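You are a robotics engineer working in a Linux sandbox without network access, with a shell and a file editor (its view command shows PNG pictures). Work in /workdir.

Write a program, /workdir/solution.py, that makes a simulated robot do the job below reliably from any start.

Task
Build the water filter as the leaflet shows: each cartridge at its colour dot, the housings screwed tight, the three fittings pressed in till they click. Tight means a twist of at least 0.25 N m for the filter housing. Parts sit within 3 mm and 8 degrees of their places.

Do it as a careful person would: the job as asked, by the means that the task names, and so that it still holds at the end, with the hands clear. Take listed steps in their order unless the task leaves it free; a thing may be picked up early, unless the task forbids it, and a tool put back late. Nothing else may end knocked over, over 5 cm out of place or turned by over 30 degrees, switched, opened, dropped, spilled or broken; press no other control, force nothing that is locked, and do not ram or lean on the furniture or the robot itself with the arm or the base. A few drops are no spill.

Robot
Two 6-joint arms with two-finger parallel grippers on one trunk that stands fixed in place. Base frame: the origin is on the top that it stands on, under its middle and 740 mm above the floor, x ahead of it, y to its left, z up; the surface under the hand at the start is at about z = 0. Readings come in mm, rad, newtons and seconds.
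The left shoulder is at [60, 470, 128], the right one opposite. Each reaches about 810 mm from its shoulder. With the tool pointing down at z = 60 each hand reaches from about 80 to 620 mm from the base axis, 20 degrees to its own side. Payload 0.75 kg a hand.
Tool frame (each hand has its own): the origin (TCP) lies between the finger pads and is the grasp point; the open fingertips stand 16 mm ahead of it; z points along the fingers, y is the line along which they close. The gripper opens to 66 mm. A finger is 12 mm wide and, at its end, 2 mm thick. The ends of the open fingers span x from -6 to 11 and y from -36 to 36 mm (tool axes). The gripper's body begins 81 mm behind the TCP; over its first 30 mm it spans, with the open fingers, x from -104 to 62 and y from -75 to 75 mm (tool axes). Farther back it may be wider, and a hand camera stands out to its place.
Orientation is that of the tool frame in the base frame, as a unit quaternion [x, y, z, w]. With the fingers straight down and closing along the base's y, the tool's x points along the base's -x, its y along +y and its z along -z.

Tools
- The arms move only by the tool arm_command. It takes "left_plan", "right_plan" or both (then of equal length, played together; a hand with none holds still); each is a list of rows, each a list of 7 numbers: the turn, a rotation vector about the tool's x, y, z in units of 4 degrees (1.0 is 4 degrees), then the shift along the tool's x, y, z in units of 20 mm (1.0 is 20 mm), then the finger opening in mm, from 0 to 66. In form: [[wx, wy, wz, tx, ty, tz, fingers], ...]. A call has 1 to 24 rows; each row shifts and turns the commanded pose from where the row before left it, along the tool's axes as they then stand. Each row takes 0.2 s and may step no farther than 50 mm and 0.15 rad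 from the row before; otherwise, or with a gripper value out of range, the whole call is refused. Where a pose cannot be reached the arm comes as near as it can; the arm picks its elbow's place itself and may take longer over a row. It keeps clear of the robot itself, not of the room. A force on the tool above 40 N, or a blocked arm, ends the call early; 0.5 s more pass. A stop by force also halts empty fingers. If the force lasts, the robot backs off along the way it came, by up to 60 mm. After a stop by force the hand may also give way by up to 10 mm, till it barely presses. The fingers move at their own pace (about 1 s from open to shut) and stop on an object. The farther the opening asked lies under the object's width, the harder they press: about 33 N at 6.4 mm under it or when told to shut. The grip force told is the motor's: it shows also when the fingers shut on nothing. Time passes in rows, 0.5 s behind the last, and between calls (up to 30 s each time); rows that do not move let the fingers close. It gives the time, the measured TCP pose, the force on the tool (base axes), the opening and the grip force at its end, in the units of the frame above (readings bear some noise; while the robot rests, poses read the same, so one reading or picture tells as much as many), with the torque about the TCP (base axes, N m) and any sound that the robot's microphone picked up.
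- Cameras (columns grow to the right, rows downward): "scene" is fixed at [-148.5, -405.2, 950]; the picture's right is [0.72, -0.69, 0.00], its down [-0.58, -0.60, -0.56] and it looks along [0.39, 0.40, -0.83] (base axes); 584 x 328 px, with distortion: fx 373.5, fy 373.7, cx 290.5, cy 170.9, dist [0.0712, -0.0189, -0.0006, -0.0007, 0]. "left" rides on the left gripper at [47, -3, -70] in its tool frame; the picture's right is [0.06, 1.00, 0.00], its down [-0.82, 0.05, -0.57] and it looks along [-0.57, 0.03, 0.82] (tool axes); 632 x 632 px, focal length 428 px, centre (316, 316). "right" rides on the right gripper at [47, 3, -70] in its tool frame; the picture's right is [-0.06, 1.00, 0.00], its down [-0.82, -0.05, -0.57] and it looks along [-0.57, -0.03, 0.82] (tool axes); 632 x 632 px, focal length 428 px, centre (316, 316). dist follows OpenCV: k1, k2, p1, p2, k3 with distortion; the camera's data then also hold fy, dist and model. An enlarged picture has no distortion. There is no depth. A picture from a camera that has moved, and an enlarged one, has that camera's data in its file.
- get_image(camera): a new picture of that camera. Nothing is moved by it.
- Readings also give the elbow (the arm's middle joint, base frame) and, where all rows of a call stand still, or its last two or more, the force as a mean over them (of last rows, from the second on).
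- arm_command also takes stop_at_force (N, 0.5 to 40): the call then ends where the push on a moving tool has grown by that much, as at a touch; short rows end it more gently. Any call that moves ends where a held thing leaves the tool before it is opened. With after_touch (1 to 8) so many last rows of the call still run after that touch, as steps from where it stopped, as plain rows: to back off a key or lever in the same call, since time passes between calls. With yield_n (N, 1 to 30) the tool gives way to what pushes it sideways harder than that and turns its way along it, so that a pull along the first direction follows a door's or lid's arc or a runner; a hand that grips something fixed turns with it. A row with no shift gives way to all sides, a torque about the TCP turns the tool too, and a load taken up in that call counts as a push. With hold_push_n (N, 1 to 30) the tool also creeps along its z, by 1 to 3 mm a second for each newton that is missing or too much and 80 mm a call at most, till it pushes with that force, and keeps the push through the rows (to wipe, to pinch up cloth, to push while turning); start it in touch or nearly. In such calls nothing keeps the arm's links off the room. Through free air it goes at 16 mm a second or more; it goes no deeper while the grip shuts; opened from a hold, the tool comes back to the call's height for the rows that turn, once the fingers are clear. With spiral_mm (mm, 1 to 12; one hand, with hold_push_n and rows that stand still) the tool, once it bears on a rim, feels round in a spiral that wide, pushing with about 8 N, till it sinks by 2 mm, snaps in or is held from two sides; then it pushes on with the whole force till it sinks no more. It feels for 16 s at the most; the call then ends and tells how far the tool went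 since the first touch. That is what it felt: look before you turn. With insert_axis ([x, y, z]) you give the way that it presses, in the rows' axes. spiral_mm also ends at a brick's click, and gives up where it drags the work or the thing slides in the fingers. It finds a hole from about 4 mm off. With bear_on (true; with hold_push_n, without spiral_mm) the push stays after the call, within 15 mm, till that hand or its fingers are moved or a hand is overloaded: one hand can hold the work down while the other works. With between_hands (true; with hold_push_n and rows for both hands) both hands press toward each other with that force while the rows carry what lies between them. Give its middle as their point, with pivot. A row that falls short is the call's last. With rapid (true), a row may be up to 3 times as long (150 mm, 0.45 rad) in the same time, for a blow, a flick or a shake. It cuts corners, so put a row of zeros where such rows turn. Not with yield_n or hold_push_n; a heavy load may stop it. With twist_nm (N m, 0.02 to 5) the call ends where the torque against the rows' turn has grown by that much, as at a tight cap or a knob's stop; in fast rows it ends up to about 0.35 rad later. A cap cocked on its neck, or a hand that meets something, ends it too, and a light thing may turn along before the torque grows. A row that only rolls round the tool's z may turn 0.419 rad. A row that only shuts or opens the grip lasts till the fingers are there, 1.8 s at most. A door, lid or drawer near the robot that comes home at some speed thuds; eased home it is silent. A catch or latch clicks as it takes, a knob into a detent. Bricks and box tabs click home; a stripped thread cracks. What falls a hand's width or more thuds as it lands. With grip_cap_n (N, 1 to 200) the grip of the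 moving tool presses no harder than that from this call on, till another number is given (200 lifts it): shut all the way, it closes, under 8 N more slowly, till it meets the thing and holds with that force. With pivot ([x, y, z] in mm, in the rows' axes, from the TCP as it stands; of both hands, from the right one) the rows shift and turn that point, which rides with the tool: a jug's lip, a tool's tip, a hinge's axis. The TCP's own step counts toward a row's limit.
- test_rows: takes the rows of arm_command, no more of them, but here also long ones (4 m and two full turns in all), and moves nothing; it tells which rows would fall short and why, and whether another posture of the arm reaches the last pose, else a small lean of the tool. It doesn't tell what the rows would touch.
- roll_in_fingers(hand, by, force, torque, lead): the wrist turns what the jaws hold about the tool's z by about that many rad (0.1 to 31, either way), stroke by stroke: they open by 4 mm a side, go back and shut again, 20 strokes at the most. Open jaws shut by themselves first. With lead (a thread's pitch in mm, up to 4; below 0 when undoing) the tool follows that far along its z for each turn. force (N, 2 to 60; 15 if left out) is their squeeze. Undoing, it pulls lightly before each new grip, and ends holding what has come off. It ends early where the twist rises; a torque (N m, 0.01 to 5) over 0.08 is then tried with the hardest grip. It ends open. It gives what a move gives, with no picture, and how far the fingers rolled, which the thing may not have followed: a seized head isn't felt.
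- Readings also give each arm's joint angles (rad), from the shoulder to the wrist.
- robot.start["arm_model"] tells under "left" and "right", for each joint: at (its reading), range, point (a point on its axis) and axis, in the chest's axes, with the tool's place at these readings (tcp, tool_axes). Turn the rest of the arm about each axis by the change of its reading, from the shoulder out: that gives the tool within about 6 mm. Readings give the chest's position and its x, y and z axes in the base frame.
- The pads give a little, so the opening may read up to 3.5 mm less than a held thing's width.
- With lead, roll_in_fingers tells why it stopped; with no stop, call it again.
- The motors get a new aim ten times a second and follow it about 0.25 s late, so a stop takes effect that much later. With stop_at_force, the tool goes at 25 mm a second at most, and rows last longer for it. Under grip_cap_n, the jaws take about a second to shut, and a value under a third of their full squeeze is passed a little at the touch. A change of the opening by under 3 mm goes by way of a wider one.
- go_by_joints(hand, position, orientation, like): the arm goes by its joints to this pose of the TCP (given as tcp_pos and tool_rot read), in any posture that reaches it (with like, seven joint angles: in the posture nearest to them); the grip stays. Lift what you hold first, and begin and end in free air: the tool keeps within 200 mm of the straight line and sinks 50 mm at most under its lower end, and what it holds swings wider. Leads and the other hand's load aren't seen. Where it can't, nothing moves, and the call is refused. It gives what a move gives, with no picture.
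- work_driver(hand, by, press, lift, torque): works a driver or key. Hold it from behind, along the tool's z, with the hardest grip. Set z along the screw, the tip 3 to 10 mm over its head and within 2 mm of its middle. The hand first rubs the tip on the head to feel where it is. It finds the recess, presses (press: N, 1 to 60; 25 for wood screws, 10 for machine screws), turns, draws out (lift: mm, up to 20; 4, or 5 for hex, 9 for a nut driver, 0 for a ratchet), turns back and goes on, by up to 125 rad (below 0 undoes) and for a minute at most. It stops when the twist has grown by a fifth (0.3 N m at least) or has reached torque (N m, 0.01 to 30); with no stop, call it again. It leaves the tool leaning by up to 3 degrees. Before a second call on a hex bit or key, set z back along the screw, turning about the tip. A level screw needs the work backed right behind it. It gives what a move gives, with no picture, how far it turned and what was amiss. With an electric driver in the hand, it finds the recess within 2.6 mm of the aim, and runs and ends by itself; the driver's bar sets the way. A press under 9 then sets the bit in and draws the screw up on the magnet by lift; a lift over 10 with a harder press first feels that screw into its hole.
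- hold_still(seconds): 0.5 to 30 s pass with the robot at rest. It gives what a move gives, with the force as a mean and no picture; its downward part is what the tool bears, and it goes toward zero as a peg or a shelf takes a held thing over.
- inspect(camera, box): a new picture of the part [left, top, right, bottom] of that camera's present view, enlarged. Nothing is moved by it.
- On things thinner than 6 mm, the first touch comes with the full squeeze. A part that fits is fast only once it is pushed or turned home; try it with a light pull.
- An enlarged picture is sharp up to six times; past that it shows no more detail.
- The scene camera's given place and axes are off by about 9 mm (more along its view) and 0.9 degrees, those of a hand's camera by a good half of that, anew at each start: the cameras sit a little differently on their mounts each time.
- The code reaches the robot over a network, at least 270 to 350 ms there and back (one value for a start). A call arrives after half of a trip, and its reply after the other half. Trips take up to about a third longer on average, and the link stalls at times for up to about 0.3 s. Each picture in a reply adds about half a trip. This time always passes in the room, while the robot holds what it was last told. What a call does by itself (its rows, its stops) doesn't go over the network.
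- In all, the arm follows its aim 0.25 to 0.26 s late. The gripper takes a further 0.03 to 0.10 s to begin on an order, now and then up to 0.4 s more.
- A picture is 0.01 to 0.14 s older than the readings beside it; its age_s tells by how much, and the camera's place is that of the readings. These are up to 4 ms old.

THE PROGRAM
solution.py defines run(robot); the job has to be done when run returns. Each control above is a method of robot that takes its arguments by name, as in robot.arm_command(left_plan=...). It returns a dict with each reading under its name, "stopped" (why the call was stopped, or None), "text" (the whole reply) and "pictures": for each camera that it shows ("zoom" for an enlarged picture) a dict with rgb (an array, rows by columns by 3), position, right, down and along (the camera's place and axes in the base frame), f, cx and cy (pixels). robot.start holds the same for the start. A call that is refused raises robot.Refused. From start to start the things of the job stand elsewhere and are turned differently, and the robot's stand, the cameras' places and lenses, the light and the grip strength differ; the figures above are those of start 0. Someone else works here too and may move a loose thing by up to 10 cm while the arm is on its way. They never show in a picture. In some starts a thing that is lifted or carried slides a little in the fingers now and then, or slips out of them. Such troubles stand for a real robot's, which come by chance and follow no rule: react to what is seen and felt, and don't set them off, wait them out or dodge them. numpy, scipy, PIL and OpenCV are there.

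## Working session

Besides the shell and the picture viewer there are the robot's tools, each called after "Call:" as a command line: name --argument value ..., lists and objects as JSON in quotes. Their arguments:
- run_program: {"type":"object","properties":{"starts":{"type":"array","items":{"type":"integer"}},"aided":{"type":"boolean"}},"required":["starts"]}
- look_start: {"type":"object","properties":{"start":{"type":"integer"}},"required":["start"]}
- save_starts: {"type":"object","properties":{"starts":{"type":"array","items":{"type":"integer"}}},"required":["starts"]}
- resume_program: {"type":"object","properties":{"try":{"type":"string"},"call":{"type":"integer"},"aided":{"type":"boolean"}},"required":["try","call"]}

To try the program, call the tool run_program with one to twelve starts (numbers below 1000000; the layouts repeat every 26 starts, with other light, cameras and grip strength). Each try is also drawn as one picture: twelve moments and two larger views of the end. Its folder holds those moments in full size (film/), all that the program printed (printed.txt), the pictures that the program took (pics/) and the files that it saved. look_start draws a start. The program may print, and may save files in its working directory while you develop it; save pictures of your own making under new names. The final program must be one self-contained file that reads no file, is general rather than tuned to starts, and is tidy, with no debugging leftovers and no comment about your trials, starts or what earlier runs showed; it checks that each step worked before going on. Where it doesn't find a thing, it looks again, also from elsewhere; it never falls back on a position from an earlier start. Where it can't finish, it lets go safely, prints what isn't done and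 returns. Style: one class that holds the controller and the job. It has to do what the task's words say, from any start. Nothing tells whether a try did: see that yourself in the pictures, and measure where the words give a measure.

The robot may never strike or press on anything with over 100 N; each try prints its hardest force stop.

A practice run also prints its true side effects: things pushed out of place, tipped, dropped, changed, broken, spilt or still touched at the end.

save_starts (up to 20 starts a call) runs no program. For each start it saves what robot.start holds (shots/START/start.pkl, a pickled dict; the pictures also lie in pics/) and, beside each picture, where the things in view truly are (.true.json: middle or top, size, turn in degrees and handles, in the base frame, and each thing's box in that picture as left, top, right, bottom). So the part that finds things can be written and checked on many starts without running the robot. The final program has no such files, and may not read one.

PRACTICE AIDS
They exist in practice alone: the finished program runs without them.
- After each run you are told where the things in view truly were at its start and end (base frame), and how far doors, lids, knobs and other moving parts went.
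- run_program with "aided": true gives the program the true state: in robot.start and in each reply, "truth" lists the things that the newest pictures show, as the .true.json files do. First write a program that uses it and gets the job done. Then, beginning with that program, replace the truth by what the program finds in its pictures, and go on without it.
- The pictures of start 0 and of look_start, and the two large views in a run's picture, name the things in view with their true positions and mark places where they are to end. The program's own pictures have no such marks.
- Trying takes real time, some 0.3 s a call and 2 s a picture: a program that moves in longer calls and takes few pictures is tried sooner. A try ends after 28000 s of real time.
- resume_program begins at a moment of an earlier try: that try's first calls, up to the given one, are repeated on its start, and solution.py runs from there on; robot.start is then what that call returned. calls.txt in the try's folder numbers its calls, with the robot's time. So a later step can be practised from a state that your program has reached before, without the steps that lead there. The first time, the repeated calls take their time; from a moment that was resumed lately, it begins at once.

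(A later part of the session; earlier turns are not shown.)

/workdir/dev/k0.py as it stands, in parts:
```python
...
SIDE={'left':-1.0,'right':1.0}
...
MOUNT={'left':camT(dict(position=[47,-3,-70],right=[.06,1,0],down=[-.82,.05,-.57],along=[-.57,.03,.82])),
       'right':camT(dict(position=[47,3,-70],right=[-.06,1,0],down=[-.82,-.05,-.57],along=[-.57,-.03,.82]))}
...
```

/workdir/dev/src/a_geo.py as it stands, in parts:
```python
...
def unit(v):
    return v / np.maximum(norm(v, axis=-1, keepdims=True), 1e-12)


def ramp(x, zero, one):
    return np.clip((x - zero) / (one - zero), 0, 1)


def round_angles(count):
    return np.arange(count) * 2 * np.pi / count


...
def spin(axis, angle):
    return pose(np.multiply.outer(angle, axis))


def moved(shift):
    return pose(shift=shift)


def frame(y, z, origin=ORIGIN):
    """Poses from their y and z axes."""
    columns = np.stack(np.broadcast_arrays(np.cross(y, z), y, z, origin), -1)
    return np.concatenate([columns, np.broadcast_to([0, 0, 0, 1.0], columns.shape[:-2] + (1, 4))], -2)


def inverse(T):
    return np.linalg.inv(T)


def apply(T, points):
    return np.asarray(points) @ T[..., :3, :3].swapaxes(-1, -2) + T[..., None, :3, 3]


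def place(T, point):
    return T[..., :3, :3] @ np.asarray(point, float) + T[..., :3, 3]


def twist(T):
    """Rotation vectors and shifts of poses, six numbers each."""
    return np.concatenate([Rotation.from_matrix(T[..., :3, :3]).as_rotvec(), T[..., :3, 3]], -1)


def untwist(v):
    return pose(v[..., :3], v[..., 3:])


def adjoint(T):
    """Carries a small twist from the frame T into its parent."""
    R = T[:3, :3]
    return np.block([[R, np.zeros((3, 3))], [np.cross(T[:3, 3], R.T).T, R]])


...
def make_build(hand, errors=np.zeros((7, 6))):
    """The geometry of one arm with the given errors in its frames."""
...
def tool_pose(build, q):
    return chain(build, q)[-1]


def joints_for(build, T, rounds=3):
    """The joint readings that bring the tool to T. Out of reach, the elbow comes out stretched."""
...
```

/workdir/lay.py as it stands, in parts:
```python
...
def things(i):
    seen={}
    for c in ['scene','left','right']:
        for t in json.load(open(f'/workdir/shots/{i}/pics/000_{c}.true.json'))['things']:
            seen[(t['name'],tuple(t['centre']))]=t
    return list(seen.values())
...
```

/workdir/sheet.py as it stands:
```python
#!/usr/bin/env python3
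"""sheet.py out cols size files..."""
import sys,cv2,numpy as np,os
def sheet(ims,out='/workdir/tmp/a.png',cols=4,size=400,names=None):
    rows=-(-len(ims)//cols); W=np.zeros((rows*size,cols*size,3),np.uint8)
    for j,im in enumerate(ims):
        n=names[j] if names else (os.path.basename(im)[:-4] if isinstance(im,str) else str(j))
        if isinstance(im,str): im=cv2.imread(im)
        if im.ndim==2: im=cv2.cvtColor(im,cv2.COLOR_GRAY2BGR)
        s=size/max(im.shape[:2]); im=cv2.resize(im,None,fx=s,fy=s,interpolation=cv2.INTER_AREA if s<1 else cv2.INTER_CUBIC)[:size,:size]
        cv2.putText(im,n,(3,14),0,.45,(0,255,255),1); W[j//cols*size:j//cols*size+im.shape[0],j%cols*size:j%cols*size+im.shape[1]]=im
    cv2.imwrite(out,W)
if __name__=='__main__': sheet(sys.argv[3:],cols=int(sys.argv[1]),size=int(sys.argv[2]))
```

View /workdir/tmp/a.png

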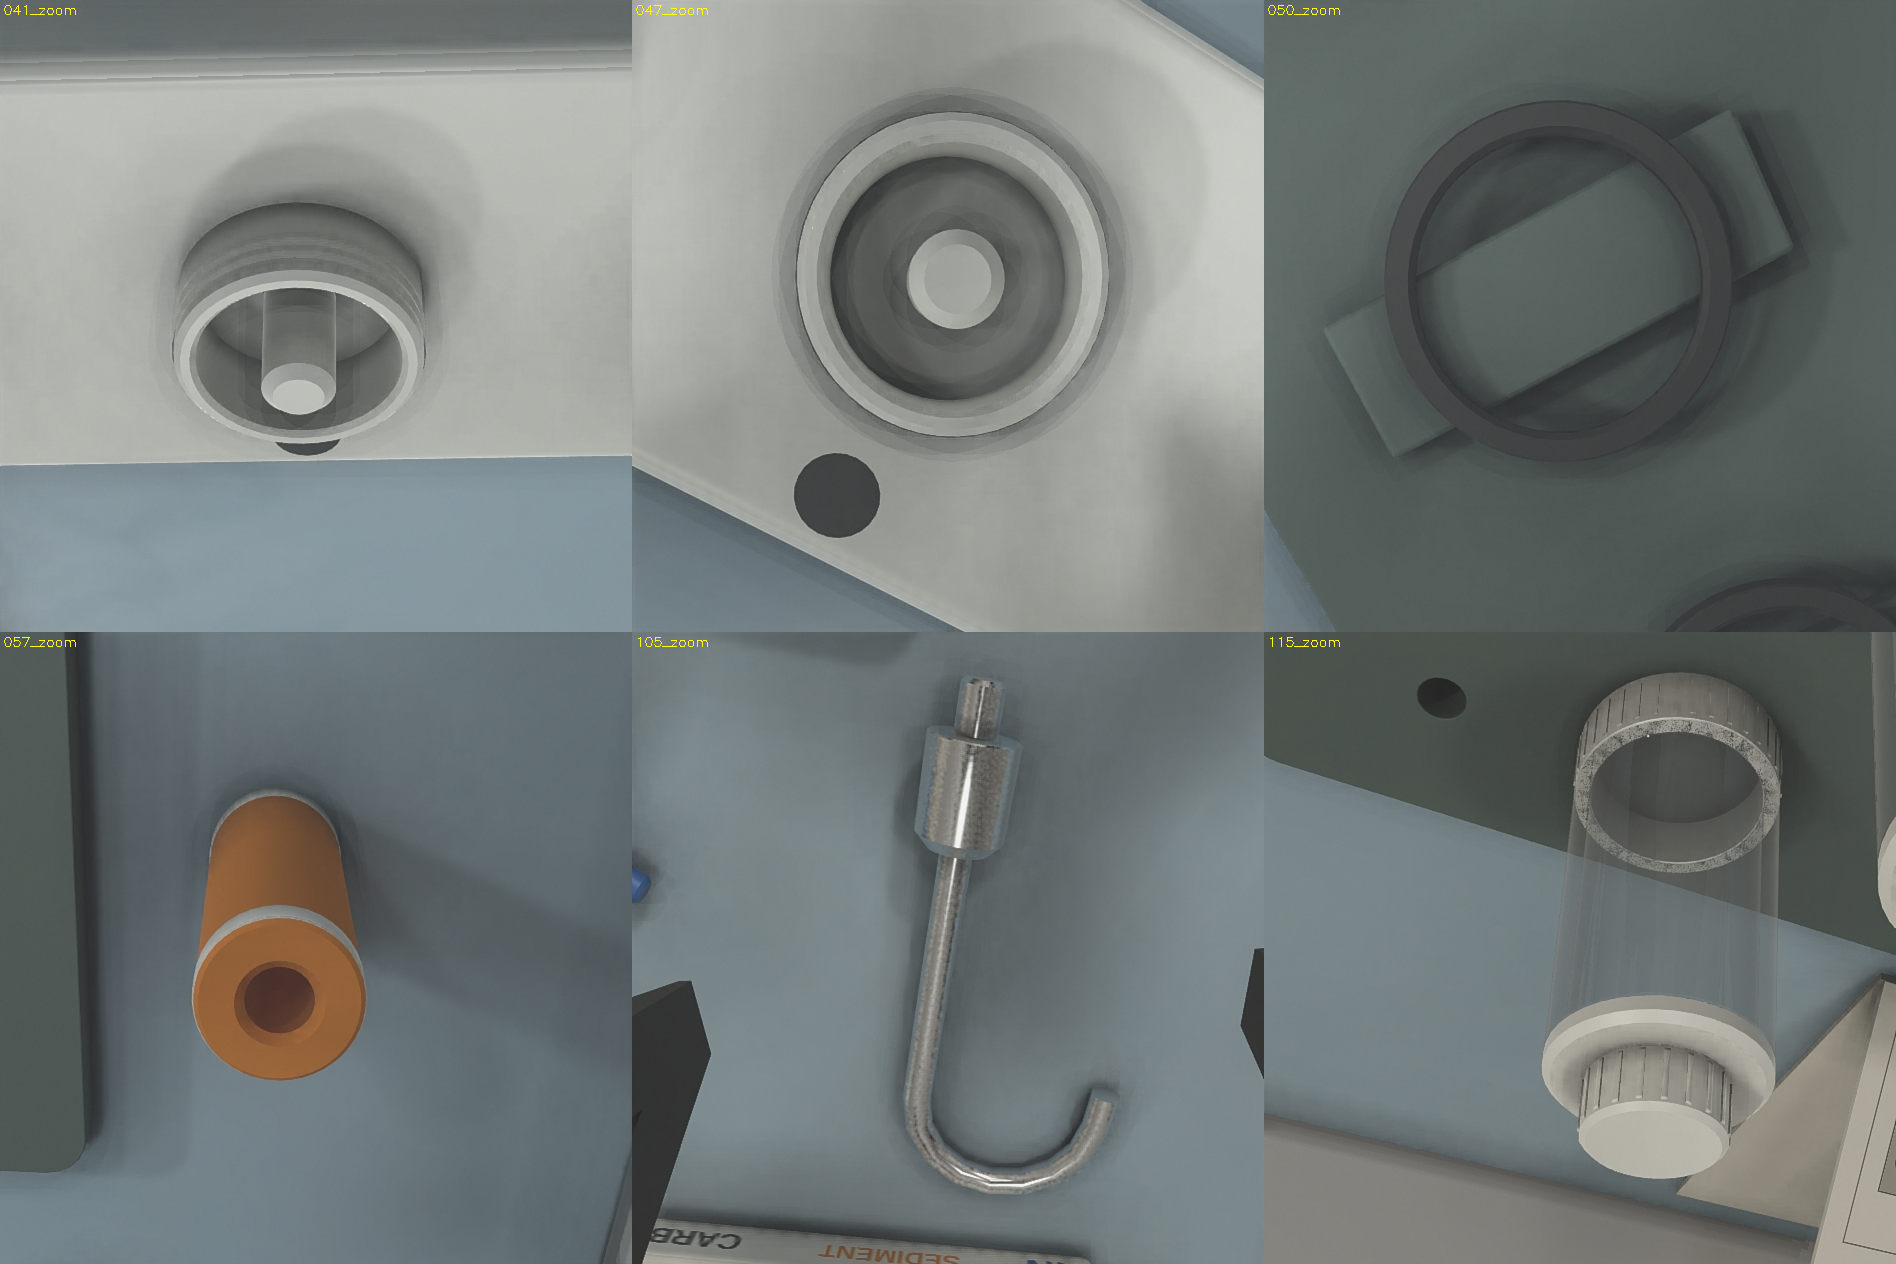

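```bash
cd /workdir/dev/src && cat > b_shapes.py <<'EOF'
# --------------------------------------------------------------------------------------------------------- shapes
# A shape is made of rods (two ends, two radii, bore) and convex blocks (planes). It carries points on its edges
# (place, direction), on the axes of its rods (place, axis, radius, slope) and on its skin (place, normal, tint).

TINTS = ("any", "white", "grey", "black", "board", "orange", "green", "blue", "red")


def make_shape(rods=(), blocks=(), edges=(), cores=(), skin=()):
    skin = np.reshape(skin, (-1, 7))
    low, high = skin[:, :3].min(0), skin[:, :3].max(0)
    return Record(rods=list(rods), blocks=list(blocks), edges=np.reshape(edges, (-1, 6)),
                  cores=np.reshape(cores, (-1, 8)), skin=skin, low=low, high=high, middle=(low + high) / 2)


def join(*shapes):
    return make_shape(**{name: [row for shape in shapes for row in getattr(shape, name)]
                         for name in ("rods", "blocks", "edges", "cores", "skin")})


def lathe(profile, tint="any", bore=0.0, at=np.eye(4), rims=None):
    """A turned piece. Its profile and its visible rims (all, if not given) are lists of (height, radius)."""
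    axis, tint = at[:3, 2], TINTS.index(tint)
    rods, edges, cores, skin = [], [], [], []

    def spokes(radius, pitch):
        return (at @ spin(Z, round_angles(4 * int(np.clip(1.6 * radius / pitch, 2, 12)))))[:, :3, 0]

    for z, r in profile if rims is None else rims:
        edges += [(*(place(at, z * Z) + r * s), *np.cross(axis, s)) for s in spokes(r, 2.5)]
    closed = [(profile[0][0], bore), *profile, (profile[-1][0], bore)]
    for (z0, r0), (z1, r1) in zip(closed, closed[1:]):
        length = np.hypot(z1 - z0, r1 - r0)
        for z, r in np.linspace((z0, r0), (z1, r1), int(length / 7) + 3)[:-1]:
            skin += [(*(place(at, z * Z) + r * s), *unit((z1 - z0) * s + (r0 - r1) * axis), tint) for s in spokes(r, 6)]
        if z1 > z0:
            rods.append((place(at, z0 * Z), place(at, z1 * Z), r0, r1, bore))
            marks = np.linspace((z0, r0), (z1, r1), 2 * int(length / 2.8) + 1)[1::2]
            cores += [(*place(at, z * Z), *axis, r, (r1 - r0) / (z1 - z0)) for z, r in marks]
    return make_shape(rods, (), edges, cores, skin)


def block(corners, tint="any", lines=(), pitch=20.0):
    """The convex body over some corners. Its visible edges are given as polylines."""
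    hull = ConvexHull(corners)
    edges, skin = [], {}
    for line in lines:
        for a, b in itertools.pairwise(np.array(line, float)):
            edges += [(*p, *unit(b - a)) for p in np.linspace(a, b, int(2 * norm(b - a) / pitch) + 6)[1:-1]]
    for triangle, plane in zip(hull.points[hull.simplices], hull.equations):
        a, b, c = triangle[np.argsort(norm(np.roll(triangle, 1, 0) - np.roll(triangle, 2, 0), axis=1))]
        for s in np.linspace(0, 1, int(norm(b - a) / pitch) + 2):
            for p in np.linspace(a + s * (b - a), a + s * (c - a), int(s * norm(c - b) / pitch) + 2):
                skin[tuple(np.round(p * 4 / pitch))] = (*p, *plane[:3], TINTS.index(tint))
    return make_shape((), [np.unique(hull.equations.round(4), axis=0)], edges, (), list(skin.values()))


def box(xs, ys, zs):
    return list(itertools.product(xs, ys, zs))


def rectangle(x, y, z):
    return [(x, y, z), (-x, y, z), (-x, -y, z), (x, -y, z), (x, y, z)]


def distance_to(shape, points):
    """The distance of points, given in the shape's frame, from the shape; below zero inside it."""
    nearest = np.full(points.shape[:-1], np.inf)
    for a, b, r0, r1, bore in shape.rods:
        length, offset = norm(b - a), points - a
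        along = offset @ (b - a) / length
        radial = np.sqrt(np.maximum(np.einsum("...i,...i", offset, offset) - along ** 2, 0))
        side = radial - r0 - (r1 - r0) * np.clip(along / length, 0, 1)
        side = np.maximum(side, bore - radial) if bore else side
        end = np.maximum(-along, along - length)
        nearest = np.minimum(nearest, np.where((side > 0) & (end > 0), np.hypot(side, end), np.maximum(side, end)))
    for planes in shape.blocks:
        nearest = np.minimum(nearest, (points @ planes[:, :3].T + planes[:, 3]).max(-1))
    return nearest


def clearance(points, bodies, far=30.0):
    """The distance of points from the nearest of the bodies, which are (shape, pose) pairs; at most far."""
    flat = points.reshape(-1, 3)
    nearest = np.full(len(flat), far)
    if not len(flat):
        return nearest.reshape(points.shape[:-1])
    bounds = np.array(box(*np.stack([flat.min(0), flat.max(0)], 1)))
    for shape, T in bodies:
        back, low, high = inverse(T), shape.low - far, shape.high + far
        local = apply(back, bounds)
        if (local.max(0) > low).all() and (local.min(0) < high).all():
            local = apply(back, flat)
            close = np.flatnonzero(((local > low) & (local < high)).all(1))
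            if len(close):
                nearest[close] = np.minimum(nearest[close], distance_to(shape, local[close]))
    return nearest.reshape(points.shape[:-1])


def outline(shape, eye):
    """Places and directions of the edge and silhouette points that show from an eye in the shape's frame."""
    centre, axis, radius, slope = np.split(shape.cores, [3, 6, 7], axis=1)
    along = ((eye - centre) * axis).sum(1, keepdims=True)
    across = eye - centre - along * axis
    cosine = (radius + slope * along) / np.maximum(norm(across, axis=1, keepdims=True), 1e-6)
    rows = [shape.edges]
    for sign in (-1, 1):
        spoke = cosine * unit(across) + sign * np.sqrt(np.maximum(1 - cosine ** 2, 0)) * np.cross(axis, unit(across))
        rows.append(np.c_[centre + radius * spoke, unit(axis + slope * spoke)][abs(cosine[:, 0]) < 0.9])
    rows = np.concatenate(rows)
    rays = rows[:, None, :3] + unit(eye - rows[:, None, :3]) * np.geomspace(0.8, 130, 16)[:, None]
    return np.hsplit(rows[distance_to(shape, rays).min(1) > -0.06], 2)


EOF
cat > d_vision.py <<'EOF'
# --------------------------------------------------------------------------------------------------------- vision

FINGER_PATCHES = (np.s_[540:600, 5:25], np.s_[540:600, -20:-2], np.s_[330:350, 10:50], np.s_[330:350, -50:-10])


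def project(view, points):
    """Pixels of points that are given in the camera's frame."""
    return view.focal * points[..., :2] / np.maximum(points[..., 2:], 5) + view.centre


def pixel(image, spots):
    """The values of an image nearest to some spots; spots outside take the border's."""
    limit = np.array(image.shape[1::-1]) - 1
    columns, rows = np.moveaxis(np.clip(spots + 0.5, 0, limit).astype(int), -1, 0)
    return image[rows, columns]


def make_view(picture, tool, mount, gap):
    """A hand camera's picture, white-balanced on the grey fingers, with a mask of what these leave free."""
    image = cv2.GaussianBlur(np.asarray(picture["rgb"], np.float32), (0, 0), 0.7)
    grey = np.median(np.concatenate([image[patch].reshape(-1, 3) for patch in FINGER_PATCHES]), 0) + 1
    view = Record(image=image * np.clip(grey.mean() / grey, 0.8, 1.25), camera=tool @ mount, fields={}, hidden_by=[],
                  focal=picture["f"], centre=np.array([picture["cx"], picture["cy"]]) - 0.5)
    free = np.pad(np.ones(np.subtract(image.shape[:2], 2), np.uint8), 1)
    for sign in (-1, 1):
        corners = (FINGER_CORNERS + gap / 2 * Y) * (1, sign, 1)
        cv2.fillConvexPoly(free, cv2.convexHull(project(view, apply(inverse(mount), corners)).astype(np.int32)), 0)
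    view.free = cv2.erode(free, np.ones((11, 11))) > 0
    view.grain = np.median(norm(image[::3, 2::3] - image[::3, :-2:3], axis=-1)) / 2 + 0.1
    return view


def edge_field(image, blur):
    """For each pixel the doubled direction across the nearby edge, as a complex number of size 0 to 1."""
    gx, gy = (cv2.Sobel(image, cv2.CV_32F, *order, scale=1 / 8) for order in ((1, 0), (0, 1)))
    xx, yy, xy = (cv2.GaussianBlur((a * b) @ np.ones(3, np.float32), (0, 0), blur)
                  for a, b in ((gx, gx), (gy, gy), (gx, gy)))
    energy = xx + yy
    return (xx - yy + 2j * xy) / (energy + np.median(np.r_[energy[energy > 1e-3][::7], 0]) * 2 + 1.0 / blur)


def tint_match(colours, tint):
    """How well colours agree with a tint, from 0 to 1."""
    r, g, b = np.moveaxis(np.log(np.maximum(colours, 0) + 8), -1, 0)
    level = colours.mean(-1)
    if tint in ("white", "grey", "black"):
        plain = ramp(np.maximum(np.maximum(b - r, g - r), 0.5 * (r - b)), 0.17, 0.07)
        return plain * {"white": ramp(level, 90, 140), "grey": 1, "black": ramp(level, 135, 100)}[tint]
    if tint == "board":
        return ramp(g - r, 0.02, 0.07) * ramp(g - b, -0.03, 0.02) * ramp(level, 170, 140)
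    if tint == "orange":
        return ramp(r - b, 0.3, 0.55) * ramp(g - b, 0.12, 0.25)
    if tint == "green":
        return ramp(g - r, 0.2, 0.35) * ramp(g - b, 0.12, 0.25)
    if tint == "blue":
        return ramp(b - r, 0.35, 0.55) * ramp(b - g, 0.15, 0.28)
    return ramp(r - g, 0.3, 0.55) * ramp(g - b, 0.28, 0.15)


def in_sight(view, points):
    """Which points of the room are in the picture and hidden neither by the fingers nor by known things."""
    seen = pixel(view.free, project(view, apply(inverse(view.camera), points)))
    if view.hidden_by and seen.any():
        rays = np.linspace(points[seen], view.camera[:3, 3], 40)[1:-4]
        seen[seen] = clearance(rays, view.hidden_by, 1.0).min(0) > 0
    return seen


def seen_outline(view, shape, T):
    """The outline of a shape at T as the view has it, in the room's frame."""
    points, directions = outline(shape, place(inverse(T), view.camera[:3, 3]))
    points, directions = apply(T, points), directions @ T[:3, :3].T
    seen = in_sight(view, points)
    return points[seen], directions[seen]


def seen_colours(view, shape, T):
    """The colours that a view has on the skin of a shape at T, and the tints that belong there."""
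    skin = shape.skin[shape.skin[:, 6] > 0]
    rays = unit(place(inverse(T), view.camera[:3, 3]) - skin[:, :3])
    facing = (rays * skin[:, 3:6]).sum(1) > 0.35
    skin, rays = skin[facing], rays[facing]
    skin = skin[distance_to(shape, skin[:, None, :3] + rays[:, None] * np.geomspace(1, 130, 12)[:, None]).min(1) > 0]
    points = apply(T, skin[:, :3])
    seen = in_sight(view, points)
    return pixel(view.image, project(view, apply(inverse(view.camera), points[seen]))), skin[seen, 6].astype(int)


def colour_score(views, shape, T):
    colours, tints = (np.concatenate(parts) for parts in zip(*(seen_colours(view, shape, T) for view in views)))
    return sum(tint_match(colours[tints == k], TINTS[k]).sum() for k in set(tints)) / max(len(tints), 1)


def search_pose(views, shape, T, about, spread):
    """The pose near T at which the outline follows the pictures' edges best; it varies in the frame about."""
    rng = np.random.default_rng(0)
    back, marks = inverse(about), []
    for view in views:
        points, directions = seen_outline(view, shape, T)
        some = rng.permutation(len(points))[:110]
        marks.append(apply(back, np.r_[points[some], points[some] + directions[some]]))
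    best = np.zeros((1, 6))
    for share, blur, count in ((1, 3.0, 2000), (0.3, 3.0, 600), (0.12, 1.2, 600), (0.04, 1.2, 300)):
        tries = np.r_[best, best[rng.integers(len(best), size=count)] + share * rng.normal(size=(count, 6))]
        poses, total = about @ untwist(tries * spread), 0
        for view, mark in zip(views, marks):
            if blur not in view.fields:
                view.fields[blur] = edge_field(view.image, blur) * view.free
            spots, ahead = np.split(project(view, apply(inverse(view.camera) @ poses, mark)), 2, axis=1)
            course = unit(ahead - spots) @ (1, -1j)
            total = total - (pixel(view.fields[blur], spots) * course ** 2).real.sum(1)
        score = 2 * total / max(sum(map(len, marks)), 1) - 0.002 * (tries ** 2).sum(1)
        best = tries[np.argsort(-score)[:count // 100]]
    return about @ untwist(best[0] * spread) @ back @ T


def match_edges(view, shape, T, reach):
    """Looks across the outline for the picture's edges, within about reach pixels.

    Gives the outline's points, the gradients of their misses (pixels per mm), the misses, and which were found.
    """
    points, directions = seen_outline(view, shape, T)
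    if not len(points):
        return points, points, np.zeros(0), np.zeros(0, bool)
    local = apply(inverse(view.camera), points)
    spots = project(view, local)
    course = unit(project(view, local + 0.1 * directions @ view.camera[:3, :3]) - spots)
    normal = course[:, ::-1] * (1, -1)
    steps = np.arange(-2 * reach - 1.5, 2 * reach + 1.6, 0.5)
    grid = spots[:, None] + normal[:, None] * steps[:, None]
    strips = [cv2.remap(view.image, (grid + side * course[:, None]).astype(np.float32), None, cv2.INTER_CUBIC)
              for side in (-1.5, 0, 1.5)]
    profile = sum(strips) / 3
    slope = norm(profile[:, 2:] - profile[:, :-2], axis=-1)
    before, peak, after = slope[:, :-2], slope[:, 1:-1], slope[:, 2:]
    askew = norm(strips[2] - strips[0], axis=-1)[:, 2:-2] / 3
    real = (peak >= before) & (peak > after) & (peak > 2.2 * view.grain) & (askew < 0.6 * peak)
    merit = real * pixel(view.free, grid[:, 2:-2]) * peak ** 0.7 * np.exp(-0.5 * (steps[2:-2] / reach) ** 2)
    at = np.arange(len(points)), merit.argmax(1)
    misses = steps[2:-2][at[1]] + 0.25 * (before - after)[at] / np.minimum((before - 2 * peak + after)[at], -1e-6)
    gradients = np.c_[normal, -(normal * local[:, :2]).sum(1) / local[:, 2]] * view.focal / local[:, 2:]
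    found = merit[at] > 0
    return points, gradients @ view.camera[:3, :3].T, misses * found, found


def fit_pose(views, shape, guess, about, spread, search=True):
    """Fits a shape to pictures. It may lie off the guess by spread (three turns, three shifts) in the frame about.

    Gives the pose, the share of the outline that lies on edges, the number of outline points in sight, the
    information that the pictures hold on a twist in the room's frame, and what doubt is left in the frame about.
    """
    spread, back = np.asarray(spread, float), inverse(about)
    T = search_pose(views, shape, guess, about, spread) if search else guess
    for reach in (3.0, 2.0, 1.5, 1.2, 1.0):
        points, gradients, misses, found = map(np.concatenate, zip(*(match_edges(v, shape, T, reach) for v in views)))
        J = np.c_[np.cross(points, gradients), gradients]
        scaled, offset, step = J @ adjoint(about) * spread, twist(back @ T @ inverse(guess) @ about) / spread, 0 * spread
        for _ in range(4):
            weights = found / (1 + ((misses - scaled @ step) / (0.4 * reach)) ** 2)
            normal = (scaled.T * weights) @ scaled + np.eye(6)
            step = np.linalg.solve(normal, (scaled.T * weights) @ misses - offset)
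        T = about @ untwist(step * spread) @ back @ T
    good = found & (abs(misses - scaled @ step) < 0.9)
    return Record(pose=T, quality=good.sum() / max(len(good), 20), count=len(good), information=(J.T * weights) @ J,
                  doubt=np.sqrt(np.diag(inverse(normal))) * spread)


EOF
cat > c_parts.py <<'EOF'
FINGER_CORNERS = np.array(box((-1, 9), (0, 2.3), (16,)) + box((-17, 17), (3, 20), (-20,)) + box((-28, 28), (5, 29), (-50,)), float)
EOF
cd .. && cat > lib.py <<'EOF'
import sys,glob,json,os,pickle,time
sys.path.insert(0,'/workdir')
from sheet import sheet
for f in sorted(glob.glob('/workdir/dev/src/*.py')):
    if os.path.basename(f)[0] in os.environ.get('PARTS','abcd'): exec(compile(open(f).read(),f,'exec'))
np.set_printoptions(precision=2,suppress=True,linewidth=200)
NOM={h:make_build(h) for h in SIDE}
def camT(p):
    M=np.array([p['right'],p['down'],p['along']]).T; u,_,v=np.linalg.svd(M); T=moved(p['position']); T[:3,:3]=u@v; return T
def load(run):
    L=pickle.load(open(f'/workdir/runs/{run}/log.pkl','rb'))
    fs=[f for f in sorted(glob.glob(f'/workdir/runs/{run}/pics/*.png'),key=lambda f:int(os.path.basename(f).split('_')[0])) if not os.path.basename(f).startswith('000')]
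    out=[]
    for e in L:
        for c,p in e['pics'].items():
            f=fs.pop(0); p=dict(p); p['file']=f; p['name']=os.path.basename(f)[:-4]; p['rgb']=cv2.imread(f)[...,::-1].copy(); p['h']=e['args'].get('camera'); p['last']=e['last']; p['zoom']=c=='zoom'; p['truth']=e['r'].get('truth'); p['n']=e['n']
            out.append(p)
    return out
def draw(view,items,s=1,crop=False,size=None,gain=1):
    """items: (shape,T); green = on an edge"""
    pts=[]
    for shape,T in items:
        P,g,m,f=match_edges(view,shape,T,1.0); pts+=list(zip(project(view,apply(inverse(view.camera),P)),f&(abs(m)<.9)))
    o=np.zeros(2); w=632
    if crop and pts:
        U=np.array([p[0] for p in pts]); w=np.ptp(U,axis=0).max()*1.15+16; o=(U.max(0)+U.min(0))/2-w/2
    if size: s=size/w
    im=cv2.warpAffine(np.clip(view.image[...,::-1]*gain,0,255).astype(np.uint8),np.array([[s,0,-o[0]*s],[0,s,-o[1]*s]]),(int(w*s),)*2,flags=cv2.INTER_CUBIC)
    for u,ok in pts: cv2.circle(im,tuple(int(x) for x in np.round((u-o)*s*16)),18,(0,255,0) if ok else (0,0,255),-1,cv2.LINE_AA,4)
    return im
EOF
cat > f1.py <<'EOF'
from lib import *
import k0
from scipy.optimize import least_squares
PP=pickle.load(open('../tmp/calP.pkl','rb'))
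# silhouettes: max image over many views
data=[]
for st in(14,19,40):
    Ps=load(f'007_start{st}')
    for h in SIDE:
        S=np.array([p['rgb'][...,1] for p in Ps if p['h']==h]); im=S.astype(np.float32).mean(0)
        P=PP[st,h]; data.append(dict(key=(st,h),gap=66,im=im,M=k0.MOUNT[h]@untwist(P['mount']),cal=True)); print(st,h,np.mean([p['last'][h+'_finger_gap'] for p in Ps]))
for run in['005_start0','006_start0']:
    Ps=[p for p in load(run) if not p['zoom'] and p['h'] in SIDE]
    for h in SIDE:
        for p in Ps:
            if p['h']==h and 5<p['last'][h+'_finger_gap']<60: data.append(dict(key=(0,h),gap=p['last'][h+'_finger_gap'],im=p['rgb'][...,1].astype(np.float32),M=MOUNT[h],cal=False))
        S=[p['rgb'][...,1] for p in Ps if p['h']==h and p['last'][h+'_finger_gap']>60]
        if len(S)>5: data.append(dict(key=(0,h),gap=66,im=np.mean(S,0).astype(np.float32),M=MOUNT[h],cal=False))
pickle.dump(data,open('../tmp/fing.pkl','wb'))
sheet([np.clip(d['im']*1.5,0,255).astype(np.uint8) for d in data],cols=6,size=316,names=[str((d['key'],d['gap'])) for d in data])
b=make_build('left',np.random.randn(7,6)*BUILD_SPREAD); q=np.random.uniform(JOINT_LOW,JOINT_HIGH,(2000,6)); T=tool_pose(b,q)
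for r in(1,2,3,4,6):
    t=time.time(); q2=joints_for(b,T,r); e=norm(twist(inverse(T)@tool_pose(b,q2))[:,3:],axis=1); print(r,time.time()-t,np.percentile(e,[50,80,90,95]), np.percentile(e[(q[:,2]>.5)&(q[:,2]<.7)&(q[:,1]>0)],[50,90,100]))
print(sag(NOM['left'],np.array([.89,.237,1.134,0,1.79,.88]))*1e3)
EOF
python3 f1.py
```

```text
14 left 57.16626506024095
14 right 66.0
19 left 57.26626506024098
19 right 66.0
40 left 57.52650602409639
40 right 66.0
1 0.006566762924194336 [5.05 6.   6.63 7.06] [5.54 7.22 7.95]
2 0.010643720626831055 [0.03 0.05 0.07 0.12] [0.05 0.11 0.16]
3 0.015294551849365234 [0. 0. 0. 0.] [0. 0. 0.]
4 0.0208132266998291 [0. 0. 0. 0.] [0. 0. 0.]
6 0.030966997146606445 [0. 0. 0. 0.] [0. 0. 0.]
[ 0.   15.3   9.22  0.67  0.36 -0.  ]
```

View /workdir/tmp/a.png

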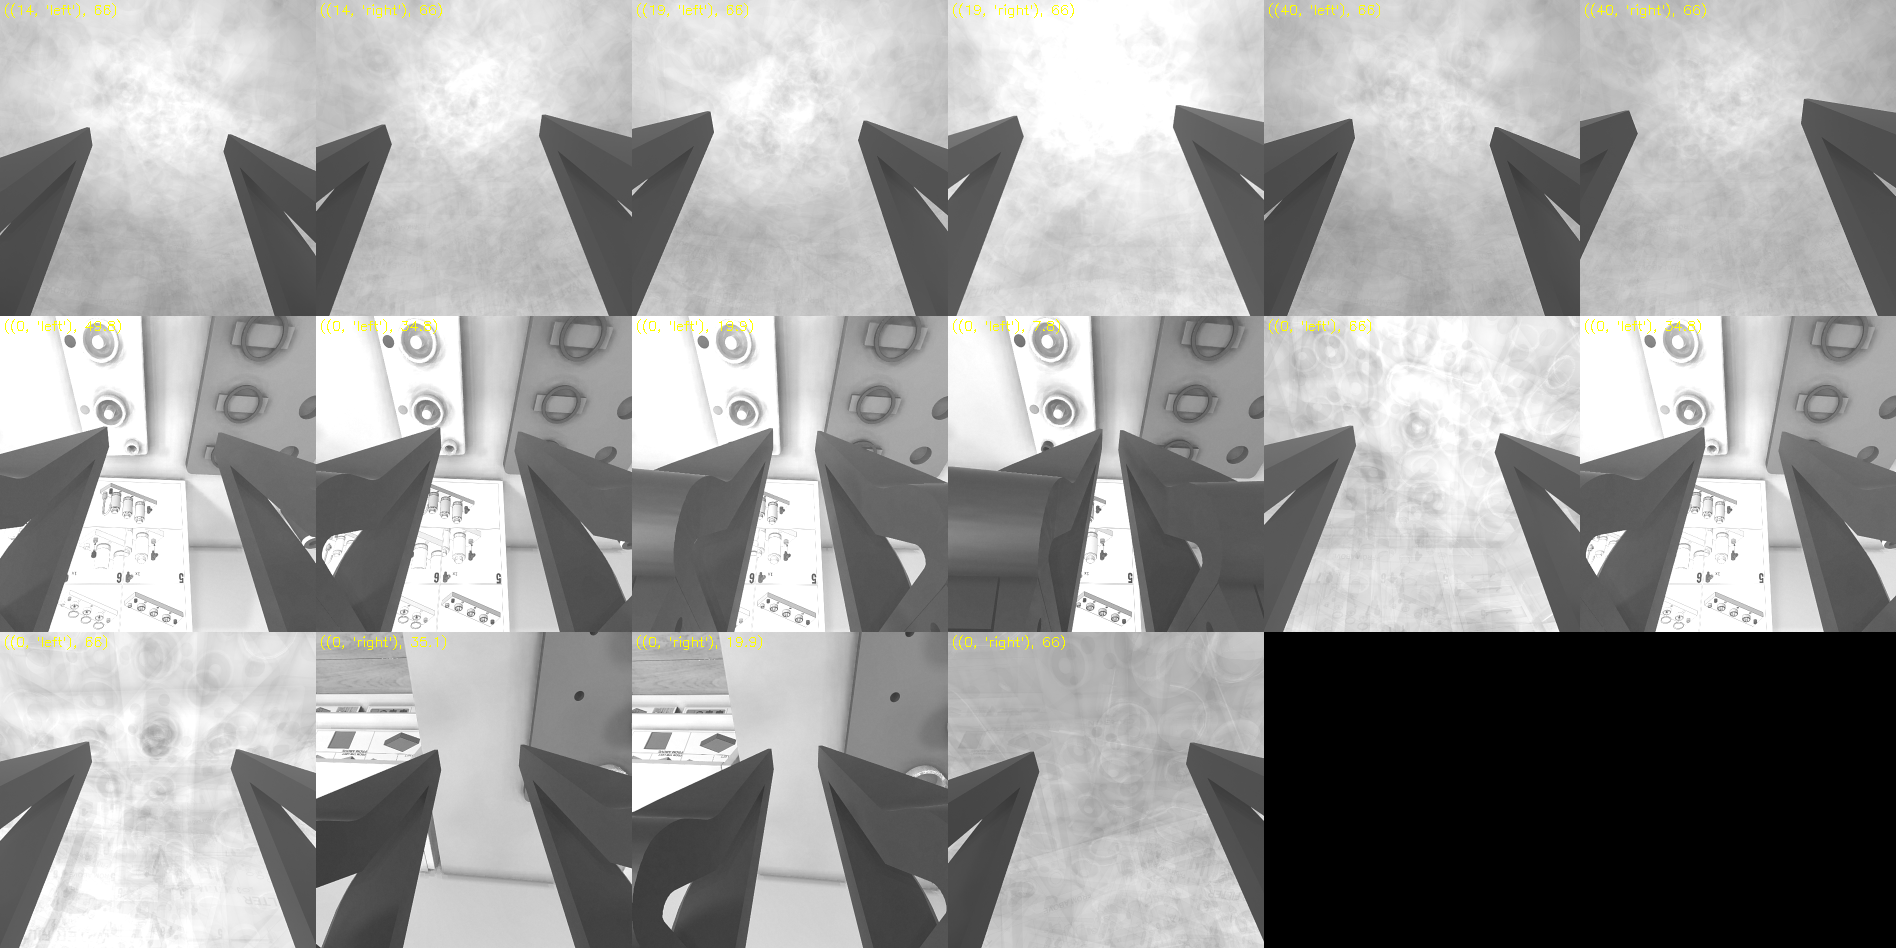

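```bash
cd /workdir/dev && cat > f2.py <<'EOF'
from lib import *
from scipy.optimize import least_squares
data=pickle.load(open('../tmp/fing.pkl','rb')); data=[d for d in data if d['gap']>15]
def lines(g,gap):
    U=(g[0],g[1],-20); A2=(g[2],g[3],16); A=(g[2],g[4],16); B=(g[5],g[6],16+g[9]); L=(g[7],g[8],-45)
    return [(np.array(l)+gap/2*Y)*(1,s,1) for s in(-1,1) for l in([U,A2],[A,B],[B,L])]
def shape(g,gap):
    e=[]
    for (a,b),n in zip(lines(g,gap),[22,10,30]*2): e+=[(*p,*unit(b-a)) for p in np.linspace(a,b,n+2)[1:-1]]
    return make_shape(edges=e,skin=np.zeros(7))
g=np.array([17,20,9,2.3,0,-1,0,-26,4.5,0.])
for d in data:
    d['v']=Record(image=cv2.GaussianBlur(np.dstack([d['im']]*3),(0,0),.7),camera=d['M'],fields={},hidden_by=[],focal=428.4,centre=np.array([315.5,315.5]),free=np.pad(np.ones((620,620),bool),6),grain=1.5)
keys=sorted(set(d['key'] for d in data)); M={}; M0={d['key']:d['M'] for d in data}
for k in keys:
    d=[d for d in data if d['key']==k and d['gap']==66][0]; T=np.eye(4)
    for i in range(3): f=fit_pose([d['v']],shape(g,66),T,d['M'],[.02]*3+[3,3,6]); T=f.pose
    M[k]=inverse(T)@d['M']; print(k,f.quality)
for reach in(8,8,6,6,4,4,3,2,2,1.5,1.5):
    O=[]
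    for d in data:
        v=d['v']; v.camera=M[d['key']]; S=shape(g,d['gap']); vis=in_sight(v,S.edges[:,:3]); P,G,m,f=match_edges(v,S,np.eye(4),reach)
        n=unit((G@v.camera[:3,:3])[:,:2]); O.append((np.flatnonzero(vis)[f],(project(v,apply(inverse(v.camera),P))+n*m[:,None])[f],n[f]))
    def res(x):
        Mx={k:M[k]@untwist(x[10+6*i:16+6*i]*[.01,.01,.01,1,1,1]) for i,k in enumerate(keys)}; R=[]
        for d,(i,Q,n) in zip(data,O):
            P=np.concatenate([np.linspace(a,b,c+2)[1:-1] for (a,b),c in zip(lines(x,d['gap']),[22,10,30]*2)])
            r=((project(d['v'],apply(inverse(Mx[d['key']]),P[i]))-Q)*n).sum(1); R.append(r/np.sqrt(np.sqrt(1+(r/(.3*reach))**2)))
        for k in keys:
            if k[0]: R.append(twist(Mx[k]@inverse(M0[k]))/[.001,.001,1,.15,.15,100])
            R.append(twist(inverse(MOUNT[k[1]])@Mx[k])/BUILD_SPREAD[6])
        R.append([x[9]*10,(x[4]-x[6])*3])
        return np.concatenate(R)
    s=least_squares(res,np.r_[g,np.zeros(6*len(keys))],max_nfev=8); g=s.x[:10]
    for i,k in enumerate(keys): M[k]=M[k]@untwist(s.x[10+6*i:16+6*i]*[.01,.01,.01,1,1,1])
    print(reach,g,np.median(abs(s.fun)))
print(np.sqrt(np.diag(inverse(s.jac.T@s.jac)))[:10])
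for k in keys: print(k,twist(M[k]@inverse(M0[k]))*[1e3,1e3,1e3,1,1,1],twist(inverse(MOUNT[k[1]])@M[k])*[1e3,1e3,1e3,1,1,1])
for d in data:
    f=fit_pose([d['v']],shape(g,d['gap']),np.eye(4),np.eye(4),[.03]*3+[5]*3,False); print(d['key'],d['gap'],round(f.quality,2),twist(f.pose)*[1e3,1e3,1e3,1,1,1],f.doubt*[1e3,1e3,1e3,1,1,1])
sheet([draw(d['v'],[(shape(g,d['gap']),np.eye(4))]) for d in data[::3]],cols=5,size=380)
EOF
python3 f2.py
```

```text
(0, 'left') 0.6410256410256411
(0, 'right') 0.6388888888888888
(14, 'left') 0.5391304347826087
(14, 'right') 0.6090909090909091
(19, 'left') 0.6036036036036037
(19, 'right') 0.46226415094339623
(40, 'left') 0.5982905982905983
(40, 'right') 0.6236559139784946
8 [ 14.59  20.76   8.48   0.19   0.09  -1.47   0.04 -23.2    5.66  -0.06] 0.31134730919409426
8 [ 15.48  17.21   8.27   2.3    0.07  -1.54  -0.   -24.03   6.18  -0.01] 0.1861800544180191
6 [ 15.33  17.81   8.35   1.98   0.08  -1.53  -0.   -24.05   6.19  -0.01] 0.1820441917931513
6 [ 15.32  17.83   8.34   1.99   0.08  -1.53  -0.   -24.05   6.19  -0.01] 0.18225790838756933
4 [ 15.32  17.82   8.34   1.99   0.08  -1.54   0.   -24.04   6.19  -0.01] 0.17590684798845554
4 [ 15.32  17.82   8.34   1.99   0.08  -1.54   0.   -24.04   6.19  -0.01] 0.17681773757999641
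3 [ 15.32  17.81   8.34   2.     0.08  -1.54   0.   -24.04   6.19  -0.01] 0.1767301250406786
2 [ 15.32  17.81   8.32   2.02   0.08  -1.55   0.01 -24.03   6.19  -0.01] 0.16780751223731016
2 [ 15.32  17.81   8.33   2.02   0.08  -1.55   0.01 -24.03   6.19  -0.01] 0.16817911440888447
1.5 [ 15.31  17.82   8.31   2.02   0.08  -1.56   0.01 -24.01   6.19  -0.01] 0.1641126750822838
1.5 [ 15.31  17.83   8.31   2.02   0.07  -1.56   0.01 -24.02   6.19  -0.01] 0.16527000270869283
[0.14 0.39 0.13 0.37 0.06 0.1  0.04 0.15 0.06 0.1 ]
(0, 'left') [-4.05 13.59  6.38 -0.01 -2.22 -3.59] [13.32  0.32  8.02 -2.26  3.09 -2.97]
(0, 'right') [ 4.8   5.07  2.07 -1.18 -2.42  1.83] [ 4.77 -5.36 -1.25 -1.89  0.44  2.27]
(14, 'left') [-1.19  0.1   5.87  0.04  0.34 -1.14] [ 1.26 -4.36  5.85 -0.15 -5.11 -9.14]
(14, 'right') [ 1.35 -0.02  4.48  0.07 -0.41 -0.79] [ 3.29  4.06  5.12  4.02 -1.66  2.85]
(19, 'left') [-1.33 -0.02 -2.65 -0.07  0.33 -0.28] [ 2.95  1.84 -0.98  0.96  0.26  0.53]
(19, 'right') [ 1.35 -0.01  8.78 -0.05 -0.35 -0.98] [5.32 1.2  7.91 3.83 2.1  4.17]
(40, 'left') [-1.18 -0.01 -2.51  0.04  0.36 -1.03] [ 2.14  2.67  0.31 -1.11 -1.75 -6.15]
(40, 'right') [ 1.   -0.38 10.63 -0.03 -0.45 -0.59] [13.8  -4.86  5.04  8.61  3.15 12.61]
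(14, 'left') 66 1.0 [ 4.74 -0.73  3.05 -0.    0.03 -0.01] [1.87 2.24 1.85 0.05 0.05 0.11]
(14, 'right') 66 1.0 [-4.03  0.44 -2.27  0.02 -0.02 -0.07] [1.57 1.98 1.48 0.04 0.04 0.09]
(19, 'left') 66 1.0 [ 4.4   0.71  2.35  0.02  0.02 -0.06] [1.56 2.   1.43 0.04 0.04 0.1 ]
(19, 'right') 66 1.0 [-4.01  1.02 -2.14  0.03 -0.02 -0.1 ] [1.48 1.84 1.34 0.04 0.04 0.1 ]
(40, 'left') 66 1.0 [ 4.27  0.03  2.47  0.01  0.02 -0.03] [1.72 2.14 1.59 0.05 0.04 0.1 ]
(40, 'right') 66 1.0 [-3.8   1.67 -1.54  0.04  0.   -0.18] [1.63 2.24 1.27 0.03 0.04 0.09]
(0, 'left') 49.8 0.96 [ 0.57 -0.17  0.43  0.09 -0.01 -0.24] [1.65 2.19 1.6  0.05 0.04 0.13]
(0, 'left') 34.8 0.95 [ 0.53 -0.64  0.58  0.08 -0.01 -0.22] [1.78 2.41 2.22 0.07 0.04 0.18]
(0, 'left') 19.9 0.96 [ 0.9  -1.54  1.98 -0.14  0.02  0.27] [2.26 2.77 3.8  0.12 0.04 0.31]
(0, 'left') 66 1.0 [ 0.53  1.31  0.52 -0.02  0.04  0.07] [1.59 2.03 1.37 0.04 0.04 0.1 ]
(0, 'left') 34.8 0.98 [ 0.42 -0.89  0.55  0.07 -0.01 -0.21] [1.76 2.41 2.18 0.07 0.04 0.18]
(0, 'left') 66 1.0 [ 0.5   1.2   0.45 -0.02  0.03  0.06] [1.59 2.03 1.36 0.04 0.04 0.1 ]
(0, 'right') 35.1 0.99 [-1.82 -1.18 -2.8  -0.19 -0.03  0.44] [1.68 2.27 2.09 0.06 0.04 0.16]
(0, 'right') 19.9 1.0 [-3.24 -2.35 -6.63 -0.04 -0.05  0.01] [2.13 2.54 3.66 0.11 0.04 0.27]
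(0, 'right') 66 1.0 [-0.66  0.04 -0.16  0.06 -0.03 -0.09] [1.53 1.94 1.4  0.04 0.04 0.09]
```

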